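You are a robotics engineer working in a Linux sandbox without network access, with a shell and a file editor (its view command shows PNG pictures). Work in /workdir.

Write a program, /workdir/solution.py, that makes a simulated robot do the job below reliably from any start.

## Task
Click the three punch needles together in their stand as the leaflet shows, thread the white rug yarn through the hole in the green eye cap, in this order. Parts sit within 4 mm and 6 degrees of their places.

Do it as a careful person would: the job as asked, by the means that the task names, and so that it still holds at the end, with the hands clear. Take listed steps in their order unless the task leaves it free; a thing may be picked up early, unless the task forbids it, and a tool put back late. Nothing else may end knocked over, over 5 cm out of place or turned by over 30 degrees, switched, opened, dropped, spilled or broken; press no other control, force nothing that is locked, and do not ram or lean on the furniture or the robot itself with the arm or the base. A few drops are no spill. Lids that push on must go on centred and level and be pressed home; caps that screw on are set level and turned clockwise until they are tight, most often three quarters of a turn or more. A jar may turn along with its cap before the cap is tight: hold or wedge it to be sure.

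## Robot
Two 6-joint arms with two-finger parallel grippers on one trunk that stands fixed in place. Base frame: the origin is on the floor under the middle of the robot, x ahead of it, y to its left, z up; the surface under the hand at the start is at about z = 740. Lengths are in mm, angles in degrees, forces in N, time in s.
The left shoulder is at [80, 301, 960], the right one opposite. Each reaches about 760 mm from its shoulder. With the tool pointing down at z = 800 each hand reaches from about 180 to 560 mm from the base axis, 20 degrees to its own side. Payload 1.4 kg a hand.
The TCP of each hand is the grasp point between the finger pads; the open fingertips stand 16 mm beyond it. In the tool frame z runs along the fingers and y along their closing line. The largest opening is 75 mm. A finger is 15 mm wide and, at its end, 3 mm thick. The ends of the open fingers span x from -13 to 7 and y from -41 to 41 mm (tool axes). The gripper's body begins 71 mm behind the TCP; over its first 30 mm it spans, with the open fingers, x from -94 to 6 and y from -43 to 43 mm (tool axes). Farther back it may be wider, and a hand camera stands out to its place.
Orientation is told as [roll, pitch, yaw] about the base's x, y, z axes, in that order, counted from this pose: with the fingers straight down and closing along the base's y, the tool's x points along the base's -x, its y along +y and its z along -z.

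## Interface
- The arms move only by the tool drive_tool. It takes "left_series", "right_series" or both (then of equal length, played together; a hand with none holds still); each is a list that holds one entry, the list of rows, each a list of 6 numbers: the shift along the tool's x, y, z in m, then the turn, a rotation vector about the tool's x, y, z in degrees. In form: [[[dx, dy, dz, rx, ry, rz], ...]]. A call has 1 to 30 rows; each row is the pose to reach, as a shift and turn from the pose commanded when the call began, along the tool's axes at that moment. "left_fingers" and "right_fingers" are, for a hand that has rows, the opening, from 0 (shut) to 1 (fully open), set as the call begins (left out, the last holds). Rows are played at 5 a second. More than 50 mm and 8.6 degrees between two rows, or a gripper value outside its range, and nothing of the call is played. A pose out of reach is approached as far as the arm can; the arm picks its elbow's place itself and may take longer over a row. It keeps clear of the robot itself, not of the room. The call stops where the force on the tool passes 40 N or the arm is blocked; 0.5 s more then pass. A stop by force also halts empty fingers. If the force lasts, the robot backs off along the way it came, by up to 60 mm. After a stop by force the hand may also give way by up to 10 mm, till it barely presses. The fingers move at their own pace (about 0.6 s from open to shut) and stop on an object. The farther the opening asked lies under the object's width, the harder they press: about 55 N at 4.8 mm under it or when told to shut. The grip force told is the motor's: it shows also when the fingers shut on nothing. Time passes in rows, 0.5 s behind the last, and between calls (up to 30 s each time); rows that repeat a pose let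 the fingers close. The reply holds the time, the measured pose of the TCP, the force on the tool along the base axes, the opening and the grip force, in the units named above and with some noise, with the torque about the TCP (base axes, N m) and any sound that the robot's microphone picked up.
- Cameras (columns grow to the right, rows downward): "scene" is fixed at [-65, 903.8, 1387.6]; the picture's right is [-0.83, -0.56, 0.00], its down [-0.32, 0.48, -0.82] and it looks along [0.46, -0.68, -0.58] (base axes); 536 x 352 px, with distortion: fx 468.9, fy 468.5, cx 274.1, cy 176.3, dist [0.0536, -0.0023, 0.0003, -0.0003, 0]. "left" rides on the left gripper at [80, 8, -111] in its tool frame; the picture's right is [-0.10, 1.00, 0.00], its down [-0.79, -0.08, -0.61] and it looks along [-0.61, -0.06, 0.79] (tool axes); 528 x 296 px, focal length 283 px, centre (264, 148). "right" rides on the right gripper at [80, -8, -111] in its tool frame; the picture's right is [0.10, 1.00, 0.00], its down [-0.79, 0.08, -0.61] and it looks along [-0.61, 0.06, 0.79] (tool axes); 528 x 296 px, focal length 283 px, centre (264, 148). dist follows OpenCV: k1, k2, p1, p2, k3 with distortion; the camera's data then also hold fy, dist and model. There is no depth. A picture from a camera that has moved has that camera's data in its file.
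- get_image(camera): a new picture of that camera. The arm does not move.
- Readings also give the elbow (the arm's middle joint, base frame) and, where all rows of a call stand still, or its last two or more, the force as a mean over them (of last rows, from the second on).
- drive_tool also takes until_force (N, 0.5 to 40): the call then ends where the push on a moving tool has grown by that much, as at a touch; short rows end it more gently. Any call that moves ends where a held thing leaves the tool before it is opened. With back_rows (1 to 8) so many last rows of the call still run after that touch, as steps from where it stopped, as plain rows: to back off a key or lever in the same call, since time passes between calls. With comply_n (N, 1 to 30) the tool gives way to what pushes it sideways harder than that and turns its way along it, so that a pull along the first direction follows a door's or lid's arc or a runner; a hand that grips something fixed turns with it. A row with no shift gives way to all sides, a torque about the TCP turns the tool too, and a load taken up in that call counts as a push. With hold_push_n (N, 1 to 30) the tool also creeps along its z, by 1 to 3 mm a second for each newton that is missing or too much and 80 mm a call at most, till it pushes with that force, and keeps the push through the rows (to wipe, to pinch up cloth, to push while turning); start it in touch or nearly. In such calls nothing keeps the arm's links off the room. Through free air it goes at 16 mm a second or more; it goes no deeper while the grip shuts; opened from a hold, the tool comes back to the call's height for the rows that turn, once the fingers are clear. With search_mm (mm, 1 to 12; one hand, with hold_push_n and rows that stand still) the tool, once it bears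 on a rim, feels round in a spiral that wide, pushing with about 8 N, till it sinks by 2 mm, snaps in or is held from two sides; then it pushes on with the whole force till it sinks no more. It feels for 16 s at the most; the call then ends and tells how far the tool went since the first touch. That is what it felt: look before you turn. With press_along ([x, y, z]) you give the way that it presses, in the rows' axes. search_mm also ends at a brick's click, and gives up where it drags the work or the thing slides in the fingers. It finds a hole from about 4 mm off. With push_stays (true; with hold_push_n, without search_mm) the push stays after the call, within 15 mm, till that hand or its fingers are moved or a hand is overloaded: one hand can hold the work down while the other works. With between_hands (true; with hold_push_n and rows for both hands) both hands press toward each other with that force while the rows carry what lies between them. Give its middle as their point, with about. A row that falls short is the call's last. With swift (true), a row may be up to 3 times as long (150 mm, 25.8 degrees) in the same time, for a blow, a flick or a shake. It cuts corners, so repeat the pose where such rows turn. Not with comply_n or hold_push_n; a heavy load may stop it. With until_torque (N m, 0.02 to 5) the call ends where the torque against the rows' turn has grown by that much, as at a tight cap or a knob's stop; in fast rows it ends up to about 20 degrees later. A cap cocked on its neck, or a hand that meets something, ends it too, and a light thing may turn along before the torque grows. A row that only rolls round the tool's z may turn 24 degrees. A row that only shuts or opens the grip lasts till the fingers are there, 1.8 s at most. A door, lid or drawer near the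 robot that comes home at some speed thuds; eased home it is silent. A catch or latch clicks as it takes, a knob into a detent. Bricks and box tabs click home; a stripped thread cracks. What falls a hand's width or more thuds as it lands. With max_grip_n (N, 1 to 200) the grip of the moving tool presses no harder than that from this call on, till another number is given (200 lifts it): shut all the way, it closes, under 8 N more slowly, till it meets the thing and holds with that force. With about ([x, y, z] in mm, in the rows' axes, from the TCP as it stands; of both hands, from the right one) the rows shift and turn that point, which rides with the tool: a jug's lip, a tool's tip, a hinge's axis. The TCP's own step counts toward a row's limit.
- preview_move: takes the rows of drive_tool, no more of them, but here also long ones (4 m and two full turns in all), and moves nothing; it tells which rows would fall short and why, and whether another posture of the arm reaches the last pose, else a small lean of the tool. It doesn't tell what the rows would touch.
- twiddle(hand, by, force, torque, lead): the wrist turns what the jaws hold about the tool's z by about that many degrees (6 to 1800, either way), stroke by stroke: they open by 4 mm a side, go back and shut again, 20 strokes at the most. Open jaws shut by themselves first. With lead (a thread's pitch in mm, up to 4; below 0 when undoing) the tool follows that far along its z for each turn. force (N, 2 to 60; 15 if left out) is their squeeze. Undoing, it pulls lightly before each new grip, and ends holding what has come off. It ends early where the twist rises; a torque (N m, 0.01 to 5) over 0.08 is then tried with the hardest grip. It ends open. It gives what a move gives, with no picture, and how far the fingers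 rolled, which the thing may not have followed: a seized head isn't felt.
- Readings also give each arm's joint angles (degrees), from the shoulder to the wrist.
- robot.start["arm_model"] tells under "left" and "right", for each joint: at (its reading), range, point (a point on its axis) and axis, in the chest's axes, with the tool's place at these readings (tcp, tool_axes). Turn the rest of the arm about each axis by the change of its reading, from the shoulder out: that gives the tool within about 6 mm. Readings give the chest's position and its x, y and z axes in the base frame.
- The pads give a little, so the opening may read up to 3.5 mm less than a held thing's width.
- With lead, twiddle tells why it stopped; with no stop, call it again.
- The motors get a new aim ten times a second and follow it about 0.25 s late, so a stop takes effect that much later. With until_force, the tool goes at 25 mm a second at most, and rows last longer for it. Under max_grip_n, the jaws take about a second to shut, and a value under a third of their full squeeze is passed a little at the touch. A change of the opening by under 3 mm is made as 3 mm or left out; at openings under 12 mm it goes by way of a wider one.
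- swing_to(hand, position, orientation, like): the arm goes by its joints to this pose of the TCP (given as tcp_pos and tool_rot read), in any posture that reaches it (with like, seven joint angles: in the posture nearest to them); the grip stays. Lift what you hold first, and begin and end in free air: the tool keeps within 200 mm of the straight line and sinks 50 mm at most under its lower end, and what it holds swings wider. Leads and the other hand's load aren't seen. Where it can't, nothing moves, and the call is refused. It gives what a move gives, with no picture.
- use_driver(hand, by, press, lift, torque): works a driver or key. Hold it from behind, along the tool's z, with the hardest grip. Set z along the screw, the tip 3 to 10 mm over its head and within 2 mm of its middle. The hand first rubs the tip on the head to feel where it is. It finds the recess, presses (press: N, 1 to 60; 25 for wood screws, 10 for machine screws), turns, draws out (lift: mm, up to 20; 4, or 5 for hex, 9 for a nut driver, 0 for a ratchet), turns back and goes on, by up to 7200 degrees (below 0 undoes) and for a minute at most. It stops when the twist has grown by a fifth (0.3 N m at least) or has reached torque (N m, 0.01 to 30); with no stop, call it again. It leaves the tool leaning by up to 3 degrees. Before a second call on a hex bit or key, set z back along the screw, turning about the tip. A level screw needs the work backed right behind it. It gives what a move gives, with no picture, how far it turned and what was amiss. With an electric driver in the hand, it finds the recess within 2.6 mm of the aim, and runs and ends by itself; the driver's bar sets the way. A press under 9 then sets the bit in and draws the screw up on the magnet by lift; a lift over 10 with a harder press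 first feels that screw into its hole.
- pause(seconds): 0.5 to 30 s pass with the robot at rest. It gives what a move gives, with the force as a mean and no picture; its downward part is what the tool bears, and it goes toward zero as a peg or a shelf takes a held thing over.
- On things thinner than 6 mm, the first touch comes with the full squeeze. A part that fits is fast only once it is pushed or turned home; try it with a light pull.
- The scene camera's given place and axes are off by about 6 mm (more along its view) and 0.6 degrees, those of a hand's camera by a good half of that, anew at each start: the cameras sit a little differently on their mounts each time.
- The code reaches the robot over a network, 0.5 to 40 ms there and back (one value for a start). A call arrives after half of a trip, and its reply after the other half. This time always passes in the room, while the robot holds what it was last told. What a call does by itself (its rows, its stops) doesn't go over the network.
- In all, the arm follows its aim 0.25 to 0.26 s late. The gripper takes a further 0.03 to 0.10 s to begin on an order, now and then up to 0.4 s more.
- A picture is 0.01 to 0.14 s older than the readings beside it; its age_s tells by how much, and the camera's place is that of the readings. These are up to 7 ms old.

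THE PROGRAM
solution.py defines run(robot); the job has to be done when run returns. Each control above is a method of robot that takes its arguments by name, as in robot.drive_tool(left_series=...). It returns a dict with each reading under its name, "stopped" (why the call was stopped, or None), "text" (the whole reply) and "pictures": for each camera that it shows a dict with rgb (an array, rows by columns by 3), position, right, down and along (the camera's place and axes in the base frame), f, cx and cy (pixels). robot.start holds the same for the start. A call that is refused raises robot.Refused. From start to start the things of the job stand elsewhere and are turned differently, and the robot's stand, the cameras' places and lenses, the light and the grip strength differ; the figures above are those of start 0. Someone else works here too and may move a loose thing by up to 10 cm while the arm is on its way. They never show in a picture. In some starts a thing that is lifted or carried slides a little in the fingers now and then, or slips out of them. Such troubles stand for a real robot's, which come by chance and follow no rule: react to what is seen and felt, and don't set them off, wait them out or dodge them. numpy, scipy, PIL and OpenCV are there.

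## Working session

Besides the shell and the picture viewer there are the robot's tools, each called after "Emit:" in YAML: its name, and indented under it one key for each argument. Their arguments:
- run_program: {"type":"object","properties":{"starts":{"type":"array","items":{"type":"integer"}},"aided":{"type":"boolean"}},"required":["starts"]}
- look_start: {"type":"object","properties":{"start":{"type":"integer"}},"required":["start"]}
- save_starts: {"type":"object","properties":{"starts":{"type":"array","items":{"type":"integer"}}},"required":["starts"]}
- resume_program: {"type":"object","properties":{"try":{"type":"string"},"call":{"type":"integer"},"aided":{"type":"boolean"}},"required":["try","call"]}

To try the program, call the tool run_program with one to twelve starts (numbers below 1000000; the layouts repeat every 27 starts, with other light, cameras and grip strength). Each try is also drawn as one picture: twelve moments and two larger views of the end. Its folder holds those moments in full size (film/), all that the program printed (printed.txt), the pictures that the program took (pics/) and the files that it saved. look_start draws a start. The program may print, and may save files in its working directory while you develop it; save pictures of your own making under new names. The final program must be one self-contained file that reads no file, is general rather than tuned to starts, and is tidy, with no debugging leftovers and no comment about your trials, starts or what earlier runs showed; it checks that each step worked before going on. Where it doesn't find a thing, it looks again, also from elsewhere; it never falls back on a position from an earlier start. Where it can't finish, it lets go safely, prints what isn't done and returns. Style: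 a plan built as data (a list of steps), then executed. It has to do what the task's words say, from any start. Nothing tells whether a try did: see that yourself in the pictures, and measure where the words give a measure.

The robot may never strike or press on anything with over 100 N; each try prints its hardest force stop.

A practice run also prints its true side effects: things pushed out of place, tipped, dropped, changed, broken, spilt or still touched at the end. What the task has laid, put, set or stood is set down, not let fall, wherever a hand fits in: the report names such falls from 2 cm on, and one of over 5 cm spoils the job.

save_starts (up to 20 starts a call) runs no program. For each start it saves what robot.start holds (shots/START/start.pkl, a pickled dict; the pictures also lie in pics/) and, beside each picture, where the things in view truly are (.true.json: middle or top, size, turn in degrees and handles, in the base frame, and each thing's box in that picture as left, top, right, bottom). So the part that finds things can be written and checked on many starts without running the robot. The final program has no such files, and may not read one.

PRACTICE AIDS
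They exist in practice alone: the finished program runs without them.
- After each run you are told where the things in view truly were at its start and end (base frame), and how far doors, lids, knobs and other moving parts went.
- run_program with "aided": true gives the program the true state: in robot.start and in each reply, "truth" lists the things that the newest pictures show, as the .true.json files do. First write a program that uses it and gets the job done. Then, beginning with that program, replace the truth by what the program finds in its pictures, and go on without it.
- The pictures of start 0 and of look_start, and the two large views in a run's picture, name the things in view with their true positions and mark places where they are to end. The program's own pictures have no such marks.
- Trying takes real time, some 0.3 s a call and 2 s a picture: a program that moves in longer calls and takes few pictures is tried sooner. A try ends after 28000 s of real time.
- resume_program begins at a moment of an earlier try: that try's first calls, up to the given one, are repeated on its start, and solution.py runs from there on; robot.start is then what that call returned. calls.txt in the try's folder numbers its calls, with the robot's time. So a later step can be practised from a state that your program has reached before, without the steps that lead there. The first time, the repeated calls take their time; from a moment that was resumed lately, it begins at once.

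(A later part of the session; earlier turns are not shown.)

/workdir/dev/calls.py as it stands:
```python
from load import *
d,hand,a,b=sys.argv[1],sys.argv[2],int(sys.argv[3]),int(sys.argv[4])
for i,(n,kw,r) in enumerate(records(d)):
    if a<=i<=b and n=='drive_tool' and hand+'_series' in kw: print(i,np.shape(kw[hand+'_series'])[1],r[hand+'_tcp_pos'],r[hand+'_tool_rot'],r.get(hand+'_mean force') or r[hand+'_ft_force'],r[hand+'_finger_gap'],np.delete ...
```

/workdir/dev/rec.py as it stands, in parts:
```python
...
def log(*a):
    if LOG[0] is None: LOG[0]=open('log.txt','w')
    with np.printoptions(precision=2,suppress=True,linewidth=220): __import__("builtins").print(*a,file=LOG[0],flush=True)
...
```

View /workdir/v/m.png

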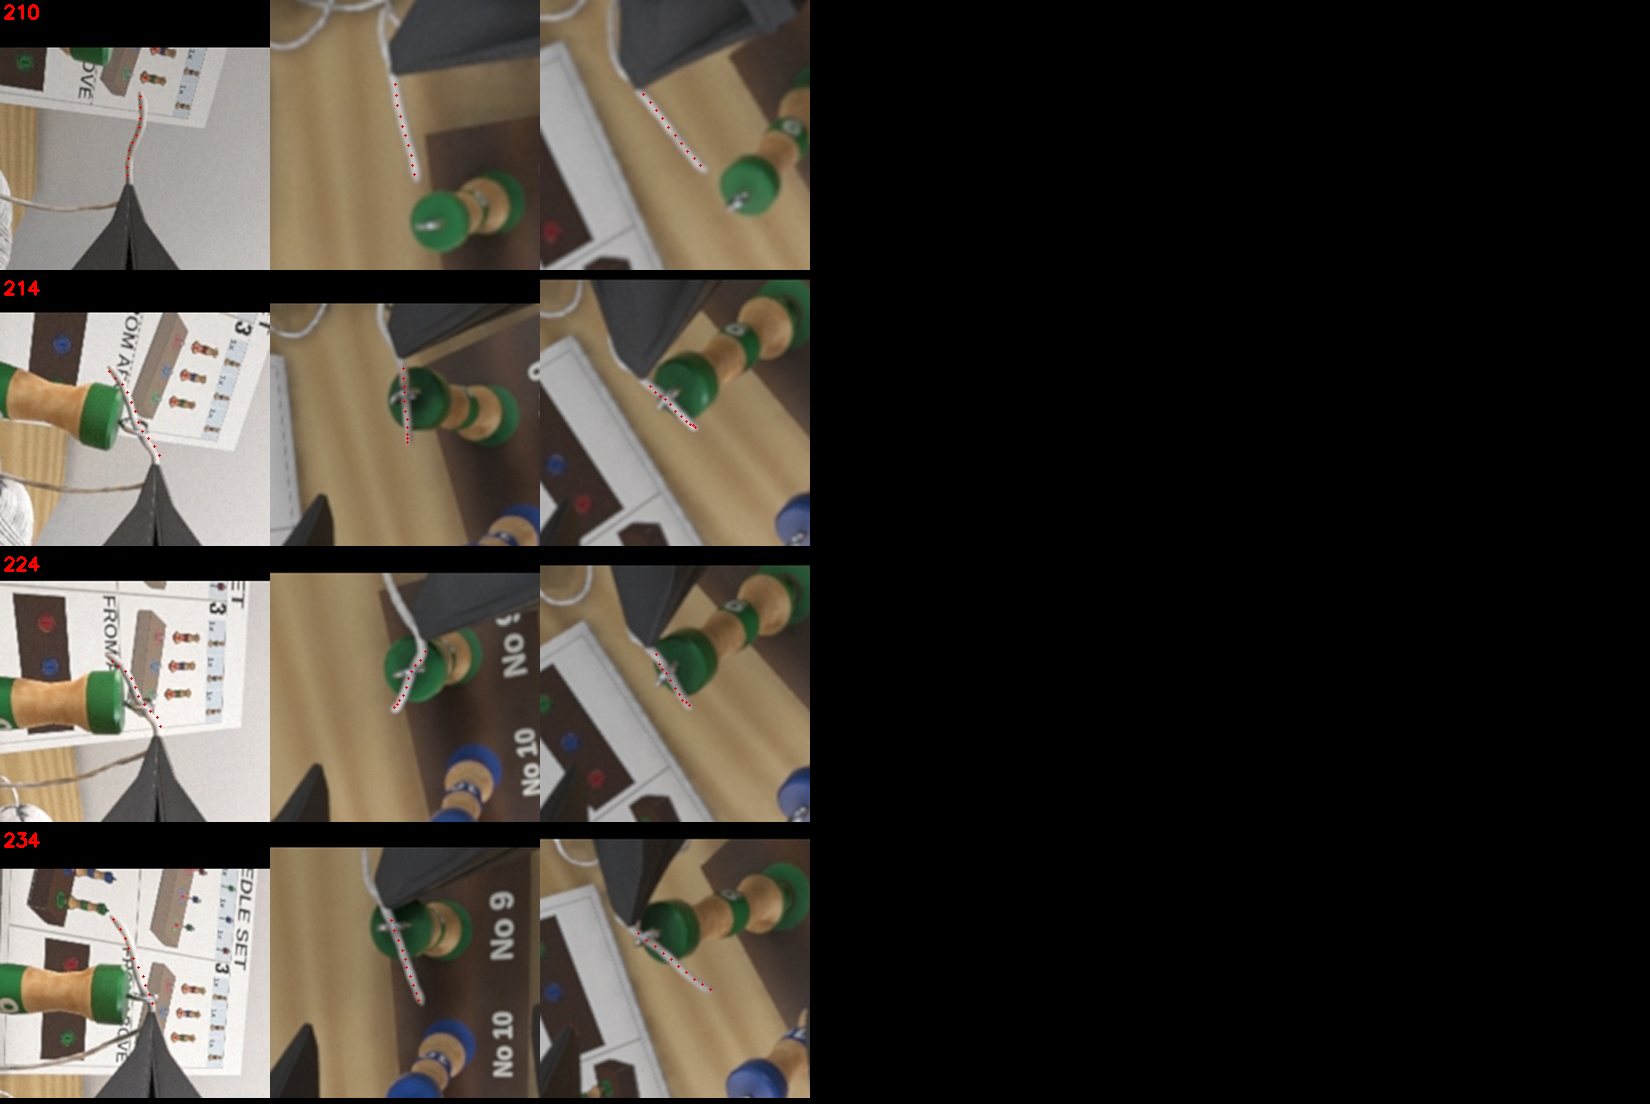

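```bash
cd /workdir/dev && python3 calls.py 038_start45 right 778 830 | cut -c1-170
```

```text
778 28 [498.1, 86.9, 914.4] [83.8, -7.0, -91.7] [0.5, 0.6, 1.8] 0.0 [ 52  46 108 -53 144  92] 
780 4 [501.0, 90.8, 905.4] [84.7, -6.6, -91.9] [-2.1, -2.5, 1.1] 0.0 [ 52  49 107 -56 144  91] 
786 1 [505.0, 100.0, 903.2] [84.4, -7.3, -86.7] [-3.0, -3.1, 2.4] 0.0 [ 51  49 106 -57 138  89] 
787 1 [507.2, 96.6, 902.6] [84.4, -7.7, -87.5] [-1.6, -1.8, 0.4] 0.0 [ 51  49 106 -57 139  89] 
788 1 [506.7, 99.3, 900.8] [84.3, -8.7, -86.3] [-4.4, -3.3, 3.4] 0.0 [ 51  49 106 -57 138  88] 
789 1 [506.8, 99.4, 903.2] [84.3, -5.0, -86.7] [-1.7, -2.1, 2.3] 0.0 [ 51  49 106 -57 138  91] 
790 1 [506.3, 99.7, 901.1] [84.2, -7.5, -86.3] [-0.4, 0.0, 1.6] 0.0 [ 51  49 106 -57 138  89] 
791 1 [505.2, 102.1, 901.1] [84.1, -6.9, -85.4] [0.8, 0.1, 0.4] 0.0 [ 51  49 106 -57 137  89] 
792 1 [504.8, 102.6, 901.4] [84.0, -6.0, -85.3] [0.1, 0.8, 0.1] 0.0 [ 51  49 106 -57 136  90] 
793 1 [506.9, 102.3, 902.1] [84.3, -8.0, -85.5] [-2.2, -1.1, 0.4] 0.0 [ 51  49 106 -57 137  88] 
794 5 [508.4, 109.6, 907.5] [85.0, -10.5, -83.9] [-1.9, -2.1, -0.4] 0.0 [ 51  49 105 -57 135  84] 
795 5 [507.1, 112.7, 901.9] [82.7, -3.6, -83.6] [-1.7, -1.8, 1.4] 0.0 [ 51  49 105 -54 134  94] 
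796 5 [507.6, 119.8, 901.5] [82.8, -10.2, -81.0] [-2.1, -1.9, 0.9] 0.0 [ 51  49 103 -53 132  86] 
797 5 [506.4, 123.7, 902.4] [82.8, -10.0, -79.8] [-2.3, -2.4, -0.2] 0.0 [ 51  49 103 -53 131  86] 
798 5 [502.8, 130.2, 901.9] [82.6, -9.7, -77.7] [-2.7, -2.9, 2.3] 0.0 [ 51  49 103 -53 129  86] 
799 5 [489.6, 139.3, 910.7] [80.8, -8.2, -89.6] [-1.5, -3.3, 1.1] 0.0 [ 56  49  96 -39 146  96] 
805 13 [503.8, 86.9, 900.9] [84.6, -6.2, -92.3] [-0.5, 1.0, 1.1] 0.0 [ 52  49 107 -57 144  91] 
809 5 [508.1, 86.3, 905.3] [88.2, 6.0, -86.2] [-0.1, 1.5, 2.7] 0.0 [ 49  52 109 -69 135  98] 
811 4 [508.4, 86.8, 891.1] [88.2, 6.5, -85.9] [-2.3, -0.1, 1.2] 0.0 [ 49  55 109 -71 135  98] 
817 1 [503.6, 99.3, 901.9] [90.3, 8.7, -81.2] [-1.5, -1.5, 2.7] 0.0 [ 49  55 108 -74 130  98] 
818 1 [505.5, 104.9, 905.2] [91.2, 5.4, -80.2] [-2.0, -1.5, 1.8] 0.0 [ 49  55 107 -74 129  94] 
819 1 [505.0, 104.9, 905.2] [91.2, 6.0, -80.0] [0.4, 0.7, 1.3] 0.0 [ 49  55 108 -74 129  95] 
820 1 [505.1, 104.3, 903.9] [91.1, 4.6, -80.2] [0.6, 1.0, 2.0] 0.0 [ 49  55 108 -74 129  94] 
821 5 [505.7, 109.2, 906.4] [91.8, 2.1, -79.4] [-1.9, -1.3, 1.5] 0.0 [ 49  55 107 -74 128  91] 
822 5 [506.9, 115.5, 905.4] [90.2, 7.4, -77.7] [-2.0, -0.4, 0.5] 0.0 [ 49  55 106 -71 127  97] 
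823 5 [505.2, 119.6, 899.7] [89.9, 1.3, -76.5] [-1.9, -1.4, 0.6] 0.0 [ 49  55 106 -71 126  91] 
824 5 [505.4, 124.8, 901.6] [89.0, 6.9, -75.2] [-2.7, -0.1, 0.6] 0.0 [ 49  55 105 -69 124  98] 
825 5 [503.8, 130.1, 899.8] [88.9, 3.8, -73.7] [-2.0, -2.6, 1.6] 0.0 [ 49  55 104 -68 123  94] 
826 5 [488.8, 139.4, 902.3] [87.1, 5.3, -84.8] [-2.8, -3.9, 1.9] 0.0 [ 55  55 101 -62 139  99] 
```

```bash
cd /workdir && cat > dev/yl2.sh <<'E'
#!/bin/bash
sed -n "${2:-1},${3:-9999}p" /workdir/runs/$1/log.txt | grep -v "^ *fingers\|checkpoint\|look [0-9]\|>read_eye\|>eye_error\|>plan_press\|^ *->" | sed 's/held \([0-9]*\) \([0-9]*mm\) .*in eye frame.*capyaw/held \1 \2 capyaw/; s/\.0\b//g' | awk '/^ *pinch /{s=$NF; if(s>b[$2]){b[$2]=s;l[$2]=$0};next} {for(h in l) print l[h]; delete l; delete b; print}' | cut -c1-${4:-110}
E
chmod +x dev/yl2.sh; for a in "37 613 720" "35 610 735" "52 658 900" "47 530 620" "43 644 687"; do set -- $a; echo "=== $1"; dev/yl2.sh 038_start$1 $2 $3 | grep -v "^     feed\|>find_yarn\|^ *File\|^    [a-z~]"; done
```

```text
=== 37
>take_yarn [call 740]
   feed left 0.65 ('out', 53)
   feed right 0.72 ('out', 61)
   yarn end [ 667. -278.  742.] dir 61 len 777
   pinch right 160 -1 [-31.  -8.   7.] 0.5
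  >pinch_yarn [call 745]
     held 210 68mm capyaw 164 tip [ 158. -339. -137.]
     held 212 68mm capyaw 164 tip [ 155. -328. -133.]
  >lay_yarn [call 767]
   yarn end [767.  65. 742.] dir 102 len 246
  TROUBLE the end of the yarn cannot be taken
PRINT Could not take the end of the yarn: the end of the yarn cannot be taken
>recover [call 790]
>take_yarn [call 793]
   feed left 0.64 ('out', 54)
   feed right 0.69 ('out', 54)
   yarn end [ 559. -364.  742.] dir -54 len 276
   pinch right 38 1 [ 0. -0.  0.] 1
  >pinch_yarn [call 842]
     held 238 68mm capyaw 164 tip [  50. -281. -155.]
     held 240 68mm capyaw 164 tip [  50. -281. -155.]
  >lay_yarn [call 867]
   yarn end [ 367. -319.  742.] dir -162 len 248
   pinch right 33 1 [0. 0. 0.] 1
  >pinch_yarn [call 893]
     held 250 36mm capyaw 164 tip [  51. -270. -155.]
     held 252 36mm capyaw 164 tip [  50. -272. -155.]
>feed_yarn [call 917]
=== 35
>take_yarn [call 861]
   feed left 0.64 ('out', 13)
   feed right 0.17 ('out', 83)
   yarn end [ 496. -197.  742.] dir -121 len 717
   pinch left 55 -1 [ 14.  19. -15.] 0.01
   pinch right 33 1 [ 0. -1.  1.] 1
  >pinch_yarn [call 865]
     held 240 38mm capyaw -102 tip [ 141. -451. -110.]
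     held 242 38mm capyaw -102 tip [ 155. -459.  -99.]
  >lay_yarn [call 889]
   yarn end [341. -22. 742.] dir 173 len 183
   pinch left 33 1 [-0. -0.  0.] 1
   pinch right 33 1 [ 0. -0. -0.] 1
  >pinch_yarn [call 914]
     held 252 36mm capyaw -102 tip [ -11. -270. -106.]
     held 254 36mm capyaw -102 tip [ -14. -287.  -96.]
>feed_yarn [call 941]
   feed left 0.66 ('out', 15)
   held 259 34mm capyaw -102 tip [-28. -63.   2.]
   held 263 34mm capyaw -102 tip [ -4. -16.   4.]
   feed left 0.89 ('out', 14)
   held 269 34mm capyaw -102 tip [  30. -106. -125.]
   feed left 0 None
  >lay_yarn [call 983]
  TROUBLE the yarn does not go into the eye
PRINT Could not push the yarn into the green eye: the yarn does not go into the eye
>recover [call 987]
>take_yarn [call 989]
   feed left 0.99 ('out', 50)
   feed right 0.99 ('out', 38)
   yarn end [ 683. -122.  742.] dir 118 len 66
  TROUBLE the end of the yarn cannot be taken
PRINT Could not take the end of the yarn: the end of the yarn cannot be taken
>recover [call 1014]
>take_yarn [call 1017]
   feed left 0.99 ('out', 45)
   feed right 0.97 ('out', 50)
   yarn end [ 680. -125.  742.] dir 120 len 75
  TROUBLE the end of the yarn cannot be taken
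=== 52
>take_yarn [call 864]
   feed left 0.88 ('in', 33)
   feed right 0.85 ('in', 85)
   yarn end [531. -45. 742.] dir -116 len 482
   pinch left 33 1 [ 6.  2. 15.] 0.54
   pinch right 38 1 [-19. -17.  16.] 0.29
  >pinch_yarn [call 866]
     held 235 50mm capyaw 90 tip [  32. -251. -155.]
     held 237 0mm capyaw 90 tip [  32. -251. -155.]
   yarn end [534. -49. 742.] dir -114 len 483
   pinch left 38 1 [ 14. -14.  16.] 0.34
   pinch right 33 1 [-13. -13.  15.] 0.35
  >pinch_yarn [call 901]
     held 241 64mm capyaw 90 tip [  29. -249. -155.]
     held 243 0mm capyaw 90 tip [  29. -249. -155.]
   yarn end [531. -46. 742.] dir -121 len 481
   pinch left 38 1 [25. -1. 17.] 0.17
   pinch right 33 1 [-10. -16.  16.] 0.33
  >pinch_yarn [call 933]
     held 247 0mm capyaw 90 tip [  35. -251. -155.]
     held 249 0mm capyaw 90 tip [  35. -251. -155.]
   yarn end [538. -49. 742.] dir -114 len 484
   pinch left 38 1 [-3.  3. 15.] 0.06
   pinch right 33 1 [ 11. -18.  14.] 0.16
  >pinch_yarn [call 969]
     held 253 62mm capyaw 90 tip [  32. -249. -154.]
     held 255 0mm capyaw 90 tip [  32. -249. -154.]
  TROUBLE the end of the yarn cannot be taken
PRINT Could not take the end of the yarn: the end of the yarn cannot be taken
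>recover [call 1004]
>take_yarn [call 1007]
   feed left 0.88 ('in', 59)
   feed right 0.78 ('in', 88)
   yarn end [534. -46. 742.] dir -121 len 485
   pinch left 43 1 [ 24. -20.  15.] 0.25
   pinch right 33 1 [-22. -17.  16.] 0.04
  >pinch_yarn [call 1011]
     held 259 56mm capyaw 90 tip [  29. -248. -154.]
     held 261 0mm capyaw 90 tip [  29. -248. -154.]
   yarn end [531. -45. 742.] dir -123 len 489
   pinch left 55 -1 [ -7.  10. -14.] 0.45
   pinch right 38 -1 [-40.   8. -16.] 0.31
  >pinch_yarn [call 1049]
     held 265 68mm capyaw 90 tip [  35. -254. -154.]
     held 267 0mm capyaw 90 tip [  35. -254. -154.]
   yarn end [538. -50. 742.] dir -115 len 489
   pinch left 75 -1 [-17.   2. -16.] 0.41
   pinch right 38 -1 [-38.   1. -15.] 0.36
  >pinch_yarn [call 1085]
     held 271 68mm capyaw 90 tip [  50. -242. -128.]
     held 273 68mm capyaw 90 tip [  33. -246. -123.]
  >lay_yarn [call 1109]
   yarn end [358.  73. 742.] dir 136 len 122
   pinch left 33 1 [-0.  0.  0.] 1
   pinch right 33 1 [ 0.  0. -0.] 1
  >pinch_yarn [call 1136]
     held 283 32mm capyaw 90 tip [-138. -126.  -94.]
     held 285 30mm capyaw 90 tip [-152. -132.  -84.]
Traceback (most recent call last):
RuntimeError: cap

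END calls 1160 cpu 153 fails 2 left 7 ['push the yarn into the green eye']
=== 47
>take_yarn [call 732]
   feed left 0.53 ('in', 49)
   feed right 0.15 ('out', 81)
   yarn end [ 479. -142.  742.] dir -108 len 338
   pinch left 38 1 [21.  4. 14.] 0.43
   pinch right 33 1 [ 0. -0. -0.] 1
  >pinch_yarn [call 735]
     held 192 0mm capyaw -165 tip [   6. -476. -155.]
     held 194 0mm capyaw -165 tip [   6. -476. -155.]
   yarn end [ 476. -142.  742.] dir -110 len 342
   pinch left 55 -1 [ 15.   2. -14.] 0.51
   pinch right 33 1 [-0. -0.  0.] 1
  >pinch_yarn [call 773]
     held 198 36mm capyaw -165 tip [  16. -479. -107.]
     held 200 36mm capyaw -165 tip [  31. -483.  -95.]
  >lay_yarn [call 803]
   yarn end [323. -46. 742.] dir -171 len 347
   pinch left 33 1 [-0.  0. -0.] 1
   pinch right 33 1 [ 0. -0.  0.] 1
  >pinch_yarn [call 828]
     held 210 38mm capyaw -165 tip [-149. -378. -115.]
     held 212 38mm capyaw -165 tip [-144. -392. -102.]
>feed_yarn [call 851]
=== 43
>take_yarn [call 875]
   feed left 0.98 ('in', 75)
   feed right 0.97 ('in', 76)
   yarn end [ 469. -337.  742.] dir -108 len 523
   pinch right 33 1 [-0. -0. -0.] 1
  >pinch_yarn [call 923]
     held 269 38mm capyaw -85 tip [ -18. -303. -105.]
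     held 271 54mm capyaw -85 tip [  -2. -307.  -93.]
>feed_yarn [call 950]
```

```bash
cd /workdir; wc -l src/*; cat src/pc*
```

```text
    14 src/p0_head.py
   215 src/p1_geom.py
   124 src/p2_room.py
   328 src/p3_sight.py
    91 src/p4_things.py
   132 src/p5_belief.py
   189 src/p6_arm.py
   287 src/p7_cell.py
   155 src/p8_a_furniture.py
   347 src/p8_survey.py
   246 src/p9_grasps.py
   328 src/pa_steps.py
   226 src/pb_yarn.py
   365 src/pc_thread.py
   141 src/pd_plan.py
  3188 total
# ---------------------------------------------------------------- taking the yarn off the table

YARN_OUT, YARN_OPENING = 38.0, 14.0  # how much of its end stands out before the fingers, and their opening round it
SQUARE, ASKEW = np.array([25, 20, 18]), np.array([40, 32, 18])  # limits to the angles of a pinch: for threading, for moving the yarn


def frame_toward(way):
    """The attitude of a tool that points down with its x along a direction."""
    return frame_along(way)[..., [2, 0, 1]] * [1, -1, -1]


def offering(attitudes, point, spot):
    """Tool poses that bring a point of the tool to a spot."""
    return pose(attitudes, spot - spin(attitudes, point))


def pinching(spots, ways, angles=np.zeros(3)):
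    """Tool poses with the fingertips on the table at spots and with x along directions, but for some angles."""
    attitudes = frame_toward(ways) @ about(2, angles[..., 0]) @ about(1, angles[..., 1]) @ about(0, angles[..., 2])
    rise, bank = attitudes[..., 2, :1], attitudes[..., 2, 1:2]
    toward_low_corner = np.clip(20 * rise, -5, 5)
    lift = 0.5 + 7 * np.abs(rise) - toward_low_corner * rise + (YARN_OPENING / 2 + 3) * np.abs(bank)
    return offering(attitudes, FINGER_TIP.mean(0) - toward_low_corner * [1, 0, 0], spots * [1, 1, 0] + (TABLE + lift) * UP)


def yarn_root(pitch):
    """In the tool frame, where pinched yarn leaves the fingers, with x along it and z up from the table."""
    return inverse(pinching(np.zeros(3), heading(0), np.array([0, pitch, 0]))) @ at(8, 0, YARN_LEVEL)


STRAIGHT_END = carry(yarn_root(0), np.arange(0, YARN_OUT, YARN_STEP)[:, None] * [1, 0, 0])


@dataclass
class Pinch:
    """A way to pinch the yarn off the table."""
    hand: str
    out: float  # how far from its end
    side: int  # the end then stands out on this side of the tool's x
    angles: np.ndarray  # the tool's turn from the yarn's direction, its pitch and its roll
    score: float


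def pinch_at(line, out, side, angles):
    front, back = point_along(line, [out, out + 14])
    return pinching((front + back) / 2, side * (front - back), angles)


def pinch_ease(cell, hand, tools):
    return np.minimum(ease(cell, hand, from_above(shifted(tools, 3.5 * UP)), YARN_OPENING, cell.shapes()) / 0.6, 1)


def plan_pinch(cell, hand, out, side, limits):
    """The best way for a hand to pinch the yarn at a place, as squarely as its reach allows."""
    angles = cell.rng.uniform(-1, 1, (300, 3)) * limits * np.minimum(np.linspace(0, 2, 300), 1)[:, None]
    scores = pinch_ease(cell, hand, pinch_at(cell.yarn, out, side, angles)) / (1 + norm(angles / [40, 16, 16]) ** 2)
    own = point_along(cell.yarn, out + np.arange(-9.0, 24, 2))
    strays = np.sum((norm(cell.strands - own[8]) < 10) & (norm(cell.strands[:, None] - own).min(-1) > 3.5))
    return Pinch(hand, out, side, angles[scores.argmax()], scores.max() / (1 + (strays / 3) ** 2))


def level_end(cell, picture):
    """The yarn from the fingers to its tip, in the tool frame, as if it stood out level."""
    root = yarn_root(cell.pinch.angles[1])
    place, directions = cell.arms[cell.yarn_hand].tool @ root, np.arange(-80.0, 81, 5)
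    shown = plain_evidence(picture, pos(place))

    def value(points):
        return shown(carry(place, points))

    direction = directions[value(heading(directions)[:, None] * np.arange(2.0, 11)[:, None]).mean(-1).argmax()]
    return carry(root, follow_strand(value, np.zeros(3), direction, YARN_STEP, LONGEST_RUN))


def held_end(cell, pictures, expected):
    """The yarn from the fingers to its tip, in the tool frame, from several pictures."""
    tool = cell.arms[cell.yarn_hand].tool
    root = tool @ yarn_root(cell.pinch.angles[1])
    value = agreement(cell, pictures, carry(root, [15, 0, 0]))
    starts, off = patch(pos(root), rot(root)[:, 0], 3)
    return carry(inverse(tool), trace_yarn(value, starts, 0.15 * off**2, rot(root)[:, 0], 60, expected))


def pinch_yarn(cell, pinch):
    """Pinch the yarn off the table; tells whether it has come along."""
    hand, arm, tips = pinch.hand, cell.arms[pinch.hand], FINGER_TIP.mean(0)

    def target(height):
        return shifted(pinch_at(cell.yarn, pinch.out, pinch.side, pinch.angles), height * UP)

    cell.park(OTHER[hand])
    arm.set_fingers(YARN_OPENING)
    cell.go(hand, arm.joints_for(target(35)))
    cell.yarn = realign(cell.look(hand), cell.yarn, pinch.out)
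    arm.slide(target(7))
    arm.settle(target(6), tips, 1.2)
    arm.hold_still(3)
    free = arm.force[2]
    for height in (3, 1, -0.5, -2, -3.5, -5, -6.5, -8, -10):
        arm.creep(target(height), tips, rows=3)
        arm.hold_still(3)
        if height < 0 and arm.force[2] > max(4.5, free + 2):
            break
    arm.set_fingers(0)
    arm.hold_still(2)
    cell.yarn_hand, cell.pinch, cell.held = hand, pinch, STRAIGHT_END
    arm.slide(target(HOVER))
    first = level_end(cell, cell.look(hand))
    arm.slide(max((arm.tool @ at(0, side, -10) for side in (-15, 15)),
                  key=lambda tool: np.nan_to_num(cell.room(hand, arm.joints_for(tool), cell.obstacles(hand)), nan=-99)))
    cell.held = min(first, level_end(cell, cell.look(hand)), key=len)  # what lies behind it cannot prolong it twice
    if length_of(cell.held) < 7:
        arm.slide(target(8))
        arm.bumps.append(arm.tool)
        cell.yarn_hand = None
        let_go(cell, hand, YARN_OPENING)
    return cell.yarn_hand is not None


def lay_yarn(cell):
    """Lay the held yarn down where its end can be taken for the eye."""
    hand, skein = cell.yarn_hand, pos(cell.furniture["skein"][0].place)
    arm, spots = cell.arms[hand], free_spots(cell, 4000, 55)
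    ways = heading(bearing(spots - skein) + cell.rng.uniform(-65, 65, len(spots)))
    places = pinching(spots, cell.pinch.side * ways, cell.pinch.angles * [0, 1, 0])
    feeds = {other: plan_feed(cell, other, STRAIGHT_END)[0] for other in HANDS}
    scores = np.max([both(pinch_ease(cell, other, pinching(spots, ways)), feeds[other]) for other in HANDS], 0) + 0.02
    for drawn in (0, -50):
        scores = np.minimum(scores, pinch_ease(cell, hand, shifted(places, drawn * ways)))
    reach, travel = norm(spots - skein), spots - 50 * ways - pos(arm.tool) * [1, 1, 0] - TABLE * UP
    scores *= (2 + np.sum(unit(travel) * ways, -1)) / (1 + (reach / 450) ** 6 + (150 / reach) ** 3 + norm(travel) / 1000)
    if not scores.any():
        raise Trouble("there is no place to lay the yarn")
    place, way = places[scores.argmax()], ways[scores.argmax()]
    cell.go(hand, arm.joints_for(shifted(place, HOVER * UP - 50 * way)), 20.0)
    arm.slide(shifted(place, 8 * UP - 50 * way), shifted(place, 4 * UP))
    cell.yarn_hand, cell.yarn = None, spots[scores.argmax()] * [1, 1, 0] + YARN_LEVEL * UP + np.arange(YARN_OUT + 7, -40, -4)[:, None] * way
    let_go(cell, hand, YARN_OPENING)


def fit_to_feed(held):
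    return 0.6 * YARN_OUT < length_of(held) < 1.23 * YARN_OUT and norm(held[-1] - held[0]) > 0.75 * length_of(held)


def take_yarn(cell):
    """Take the yarn near its end with a hand that can bring it to the eye, if need be by way of a better place."""
    if cell.yarn_hand or cell.threaded is not None:
        return
    feeds = {hand: plan_feed(cell, hand, STRAIGHT_END)[0] for hand in HANDS}
    for relays_left in (3, 2, 1, 0):
        find_yarn(cell)
        farthest = length_of(cell.yarn) - 10
        outs = np.unique(np.minimum(YARN_OUT + np.array([-5, 0, 5]), farthest))
        pinch = max((plan_pinch(cell, hand, out, 1, SQUARE) for hand in HANDS for out in outs),
                    key=lambda way: both(way.score, feeds[way.hand]) / (1 + abs(way.out - YARN_OUT) / 25))
        wanted = min(EASY_ENOUGH, 0.4 * max(feeds.values())) if relays_left else 0
        direct = pinch.out > 0.75 * YARN_OUT and both(pinch.score, feeds[pinch.hand]) > wanted
        if not direct:
            outs = np.unique(np.minimum([YARN_OUT, 55, 75, 110, 160, 220], farthest))
            pinch = max((plan_pinch(cell, *way, ASKEW) for way in itertools.product(HANDS, outs, (1, -1))),
                        key=lambda way: min(way.score, 0.6) / (way.out + 30))
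        if pinch.score <= 0:
            break
        if pinch_yarn(cell, pinch):
            if direct and fit_to_feed(cell.held):
                return
            lay_yarn(cell)
    raise Trouble("the end of the yarn cannot be taken")


# ---------------------------------------------------------------- threading the eye

YARN_PAD = np.array([-2.0, 0, 10])  # where the fingers take an end that stands free
STAND_OFF = 20.0  # the held end is looked at so far before the eye
ENOUGH_THROUGH, WANTED_THROUGH = 42.0, 64.0


def eye_of(cell):
    """The middle of the eye, with x along its hole."""
    return cell.place(EYED) @ at(z=EYE_CENTRE)


def eye_shapes(cell):
    return [cell.shape(EYED), Box(eye_of(cell), np.array([2.0, 2 * EYE_RADIUS + 2, 2 * EYE_RADIUS + 2]))]


def scatter_about(rng, frames, limits, count):
    """Random attitudes, turned from frames about their z, y and x in turn by at most the limits."""
    z, y, x = (rng.uniform(-1, 1, (count, 3)) * limits).T
    return frames @ about(2, z) @ about(1, y) @ about(0, x)


def slant_of(attitudes, held, way):
    """How far the tip of a held end and the whole of it point off a direction."""
    tip, whole = (angle_between(spin(attitudes, held[-1] - held[k]), way) for k in (-5, 0))
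    return np.hypot(0.8 * tip, 0.6 * whole)


def plan_feed(cell, hand, held):
    """The score, direction and attitude of the best way to push an end, held as given, into the eye.

    Yarn that comes from the side of its skein turns the needle least.
    """
    eye, offers = eye_of(cell), [(0, None, None)]
    from_skein = unit((pos(eye) - pos(cell.furniture["skein"][0].place)) * [1, 1, 0])
    for way in (rot(eye)[:, 0], -rot(eye)[:, 0]):
        attitudes = scatter_about(cell.rng, frame_toward(way), (45, 40, 125), 6000)
        attitudes = attitudes[slant_of(attitudes, held, way) < 35]
        inside = offering(attitudes, held[2], pos(eye))
        stations = np.array([offering(attitudes, held[-1], pos(eye) - STAND_OFF * way), inside, inside @ at(-4, 0, -30)])
        scores = ease(cell, hand, stations, 3.0, cell.shapes([EYED]), eye_shapes(cell)) * (0.65 + 0.35 * way @ from_skein)
        scores *= np.minimum(1 - attitudes[:, 2, 2] / 1.3, 1) / (1 + (slant_of(attitudes, held, way) / 20) ** 2)
        offers += [(scores[k], way, attitudes[k]) for k in np.argsort(-scores)[:1]]
    return max(offers, key=lambda offer: offer[0])


def feed_yarn(cell):
    """Push the held end into the eye as far as the fingers can go, and leave it there."""
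    if cell.threaded is not None:
        return
    hand = cell.yarn_hand
    arm, watcher, way, attitude, length = cell.arms[hand], OTHER[hand], None, None, length_of(cell.held)

    def target(point, before):
        return offering(attitude, point, pos(eye_of(cell)) - before * way)

    def measure(spots):
        inside = target(cell.held[2], 0)
        keep_off, pictures = arm_shapes(hand, arm.joints_for(inside), inside, 0), [cell.look(hand)]
        for count in (2, 1, 1):
            pictures = watch(cell, carry(arm.tool, spots), way, (watcher,), pictures, count, keep_off)
            if abs(length_of(seen := held_end(cell, pictures, length)) - length) < 7:
                break
        return seen

    for attempt in range(5):
        if way is None or slant_of(attitude, cell.held, way) > 35:
            _, way, attitude = plan_feed(cell, hand, cell.held)
            if way is None:
                break
            cell.park(watcher)
            cell.go(hand, arm.joints_for(shifted(target(cell.held[-1], STAND_OFF), 15 * UP)), 20.0)
        cell.look(hand)
        arm.slide(target(cell.held[-1], STAND_OFF))
        held = measure(cell.held[[2, len(cell.held) // 2, -1]])
        if not fit_to_feed(held):
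            if attempt >= 2:
                break
            way = None
            continue
        cell.held = held
        if slant_of(attitude, held, way) > 35:
            continue
        for before, within in ((7, 1.5), (3, 0.9)):
            arm.settle(target(held[-1], before), held[-1], within, LAX)
        for point in (*held[-2:3:-3], held[2]):
            arm.creep(target(point, 0), point, LAX, 5)
        ahead = carry(inverse(pose(frame_toward(way), pos(eye_of(cell)))), carry(arm.tool, measure(held[[4, len(held) // 2, -1]])))
        if ahead[-1, 0] > 0.4 * length_of(held) and norm(ahead - [3, 0, 0]).min() < 5:
            cell.threaded = way
            return leave_yarn(cell)
        arm.slide(target(held[-1], STAND_OFF), pace=5)
        way = None if read_eye(cell, EYED, (watcher,)) else way
    cell.park(watcher)
    lay_yarn(cell)
    raise Trouble("the yarn does not go into the eye")


def leave_yarn(cell):
    """Let go of the yarn at the eye and back away from it."""
    hand, arm = cell.yarn_hand, cell.arms[cell.yarn_hand]
    arm.set_fingers(8)
    cell.yarn_hand = None
    arm.slide(arm.tool @ at(-3, 0, -27), pace=5)
    back_off(cell, hand)
    cell.park(hand)


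def through_eye(cell, pictures):
    """The runs of yarn from the eye to its tip and toward its skein; None unless it passes through the hole."""
    eye = pos(eye_of(cell)) - 1.5 * UP
    value = agreement(cell, pictures, eye)
    starts = 1.5 * np.array([node for node in itertools.product(range(-2, 3), repeat=3) if np.dot(node, node) < 6])
    first = trace_yarn(value, eye + starts, 0.03 * norm(starts) ** 2, cell.threaded, 90)
    if len(first) < 5:
        return None
    runs = [first, trace_yarn(value, first[:1], np.zeros(1), first[0] - first[3], 30)]
    if len(runs[1]) < 5 or norm(runs[0][4] - runs[1][4]) < 13 or norm((runs[0][4] + runs[1][4]) / 2 - eye) > 5:
        return None
    return sorted(runs, key=lambda run: -unit(run[4] - run[0]) @ cell.threaded - 0.8 * (length_of(run) < 50))


def hanging_end(cell):
    """The end of the yarn behind the eye, once no hand holds it; the arms keep off both runs from then on."""
    way, pictures = cell.threaded, []
    for count, across in ((3, way), (2, np.cross(UP, way)), (3, way)):
        spots = pos(eye_of(cell)) + np.array([[-10], [10], [25]]) * way
        pictures = watch(cell, spots, across, HANDS, pictures, count)
        if runs := through_eye(cell, pictures[-3:]) or len(pictures) > 3 and through_eye(cell, pictures):
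            for name, run in zip(("yarn end", "yarn"), runs):
                cell.furniture[name] = [Rod(start, end, 2) for start, end in zip(run[3::4], [*run[7::4], run[-1]])]
            return runs[0]
    if not any(EYED in picture.found for picture in pictures):
        check_place(cell, EYED)
    cell.threaded = None
    cell.furniture.update({"yarn end": [], "yarn": []})
    raise Trouble("the yarn is not in the eye")


def plan_take(cell, hand, far):
    """The score and the tool pose of the best way to pinch an end that has come through the eye."""
    count, rng = 4000, cell.rng
    spots = rng.integers(3, min(len(far) - 1, 18), count)
    along = unit(far[spots + 1] - far[spots - 2])
    attitudes = scatter_about(rng, scatter_about(rng, frame_toward(along), (0, 0, 100), count), (30, 65, 0), count)
    tools = offering(attitudes @ about(2, rng.choice([0, 180], count)), YARN_PAD, far[spots])
    stations = np.array([tools @ at(z=-30), tools, shifted(tools, 15 * cell.threaded)])
    scores = ease(cell, hand, stations, YARN_OPENING, cell.shapes([EYED, "yarn end"]), eye_shapes(cell))
    scores *= np.minimum(1, (len(far) - 1 - spots) * YARN_STEP / 7) * (1 - np.abs(np.sum(attitudes[..., 1] * along, -1)))
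    return scores.max(), tools[scores.argmax()]


def plan_pull(cell, hand, wanted):
    """The end pose of the best way for a pinching hand to draw the yarn on by a length, along the hole if it can."""
    count, rng, tool, eye = 2500, cell.rng, cell.arms[hand].tool, pos(eye_of(cell))
    aside, slope, share = rng.uniform(-70, 70, count), rng.uniform(-0.8, 0.2, count), rng.uniform(0.2, 1, count)
    pad, bend = carry(tool, YARN_PAD), rng.normal(size=(count, 3)) * 20
    ends = eye + (norm(pad - eye) + share * wanted)[:, None] * unit(heading(bearing(cell.threaded) + aside) + slope[:, None] * UP)
    stations = [offering(turn(f * bend) @ rot(tool), YARN_PAD, pad + f * (ends - pad)) for f in (0.3, 0.6, 1)]
    scores = ease(cell, hand, np.array([*stations, stations[-1] @ at(z=-25)]), 6.0, cell.shapes([EYED, "yarn", "yarn end"]), eye_shapes(cell))
    scores *= share**2 / (1 + (aside / 40) ** 2 + (slope + 0.3) ** 2 + (norm(bend) / 100) ** 2)
    if not scores.any():
        raise Trouble("there is no room to draw the yarn on")
    return stations[-1][scores.argmax()]


def draw_yarn(cell):
    """Take the end behind the eye and draw it on until it hangs there by itself."""
    for _ in range(4):
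        far = hanging_end(cell)
        if length_of(far) > ENOUGH_THROUGH:
            return
        (score, tool), hand = max(((plan_take(cell, hand, far), hand) for hand in HANDS), key=lambda offer: offer[0][0])
        if score <= 0:
            square_eye(cell, EYED)
            continue
        arm, grasp = cell.arms[hand], inverse(eye_of(cell)) @ tool
        cell.park(OTHER[hand])
        arm.set_fingers(YARN_OPENING)
        cell.go(hand, arm.joints_for(tool @ at(z=-30)))
        for short in (10, 0):
            cell.look(hand)
            arm.slide(eye_of(cell) @ grasp @ at(z=-short), pace=5)
        arm.settle(eye_of(cell) @ grasp, YARN_PAD, 1.2, LAX)
        arm.set_fingers(0)
        cell.yarn_hand = hand
        arm.slide(plan_pull(cell, hand, WANTED_THROUGH - length_of(far)), pace=4)
        leave_yarn(cell)
    raise Trouble("the yarn cannot be drawn far enough through the eye")


def check_yarn(cell):
    """See that the yarn still hangs in the eye."""
    if length_of(hanging_end(cell)) < 0.75 * ENOUGH_THROUGH:
        raise Trouble("the yarn has slid back")
```

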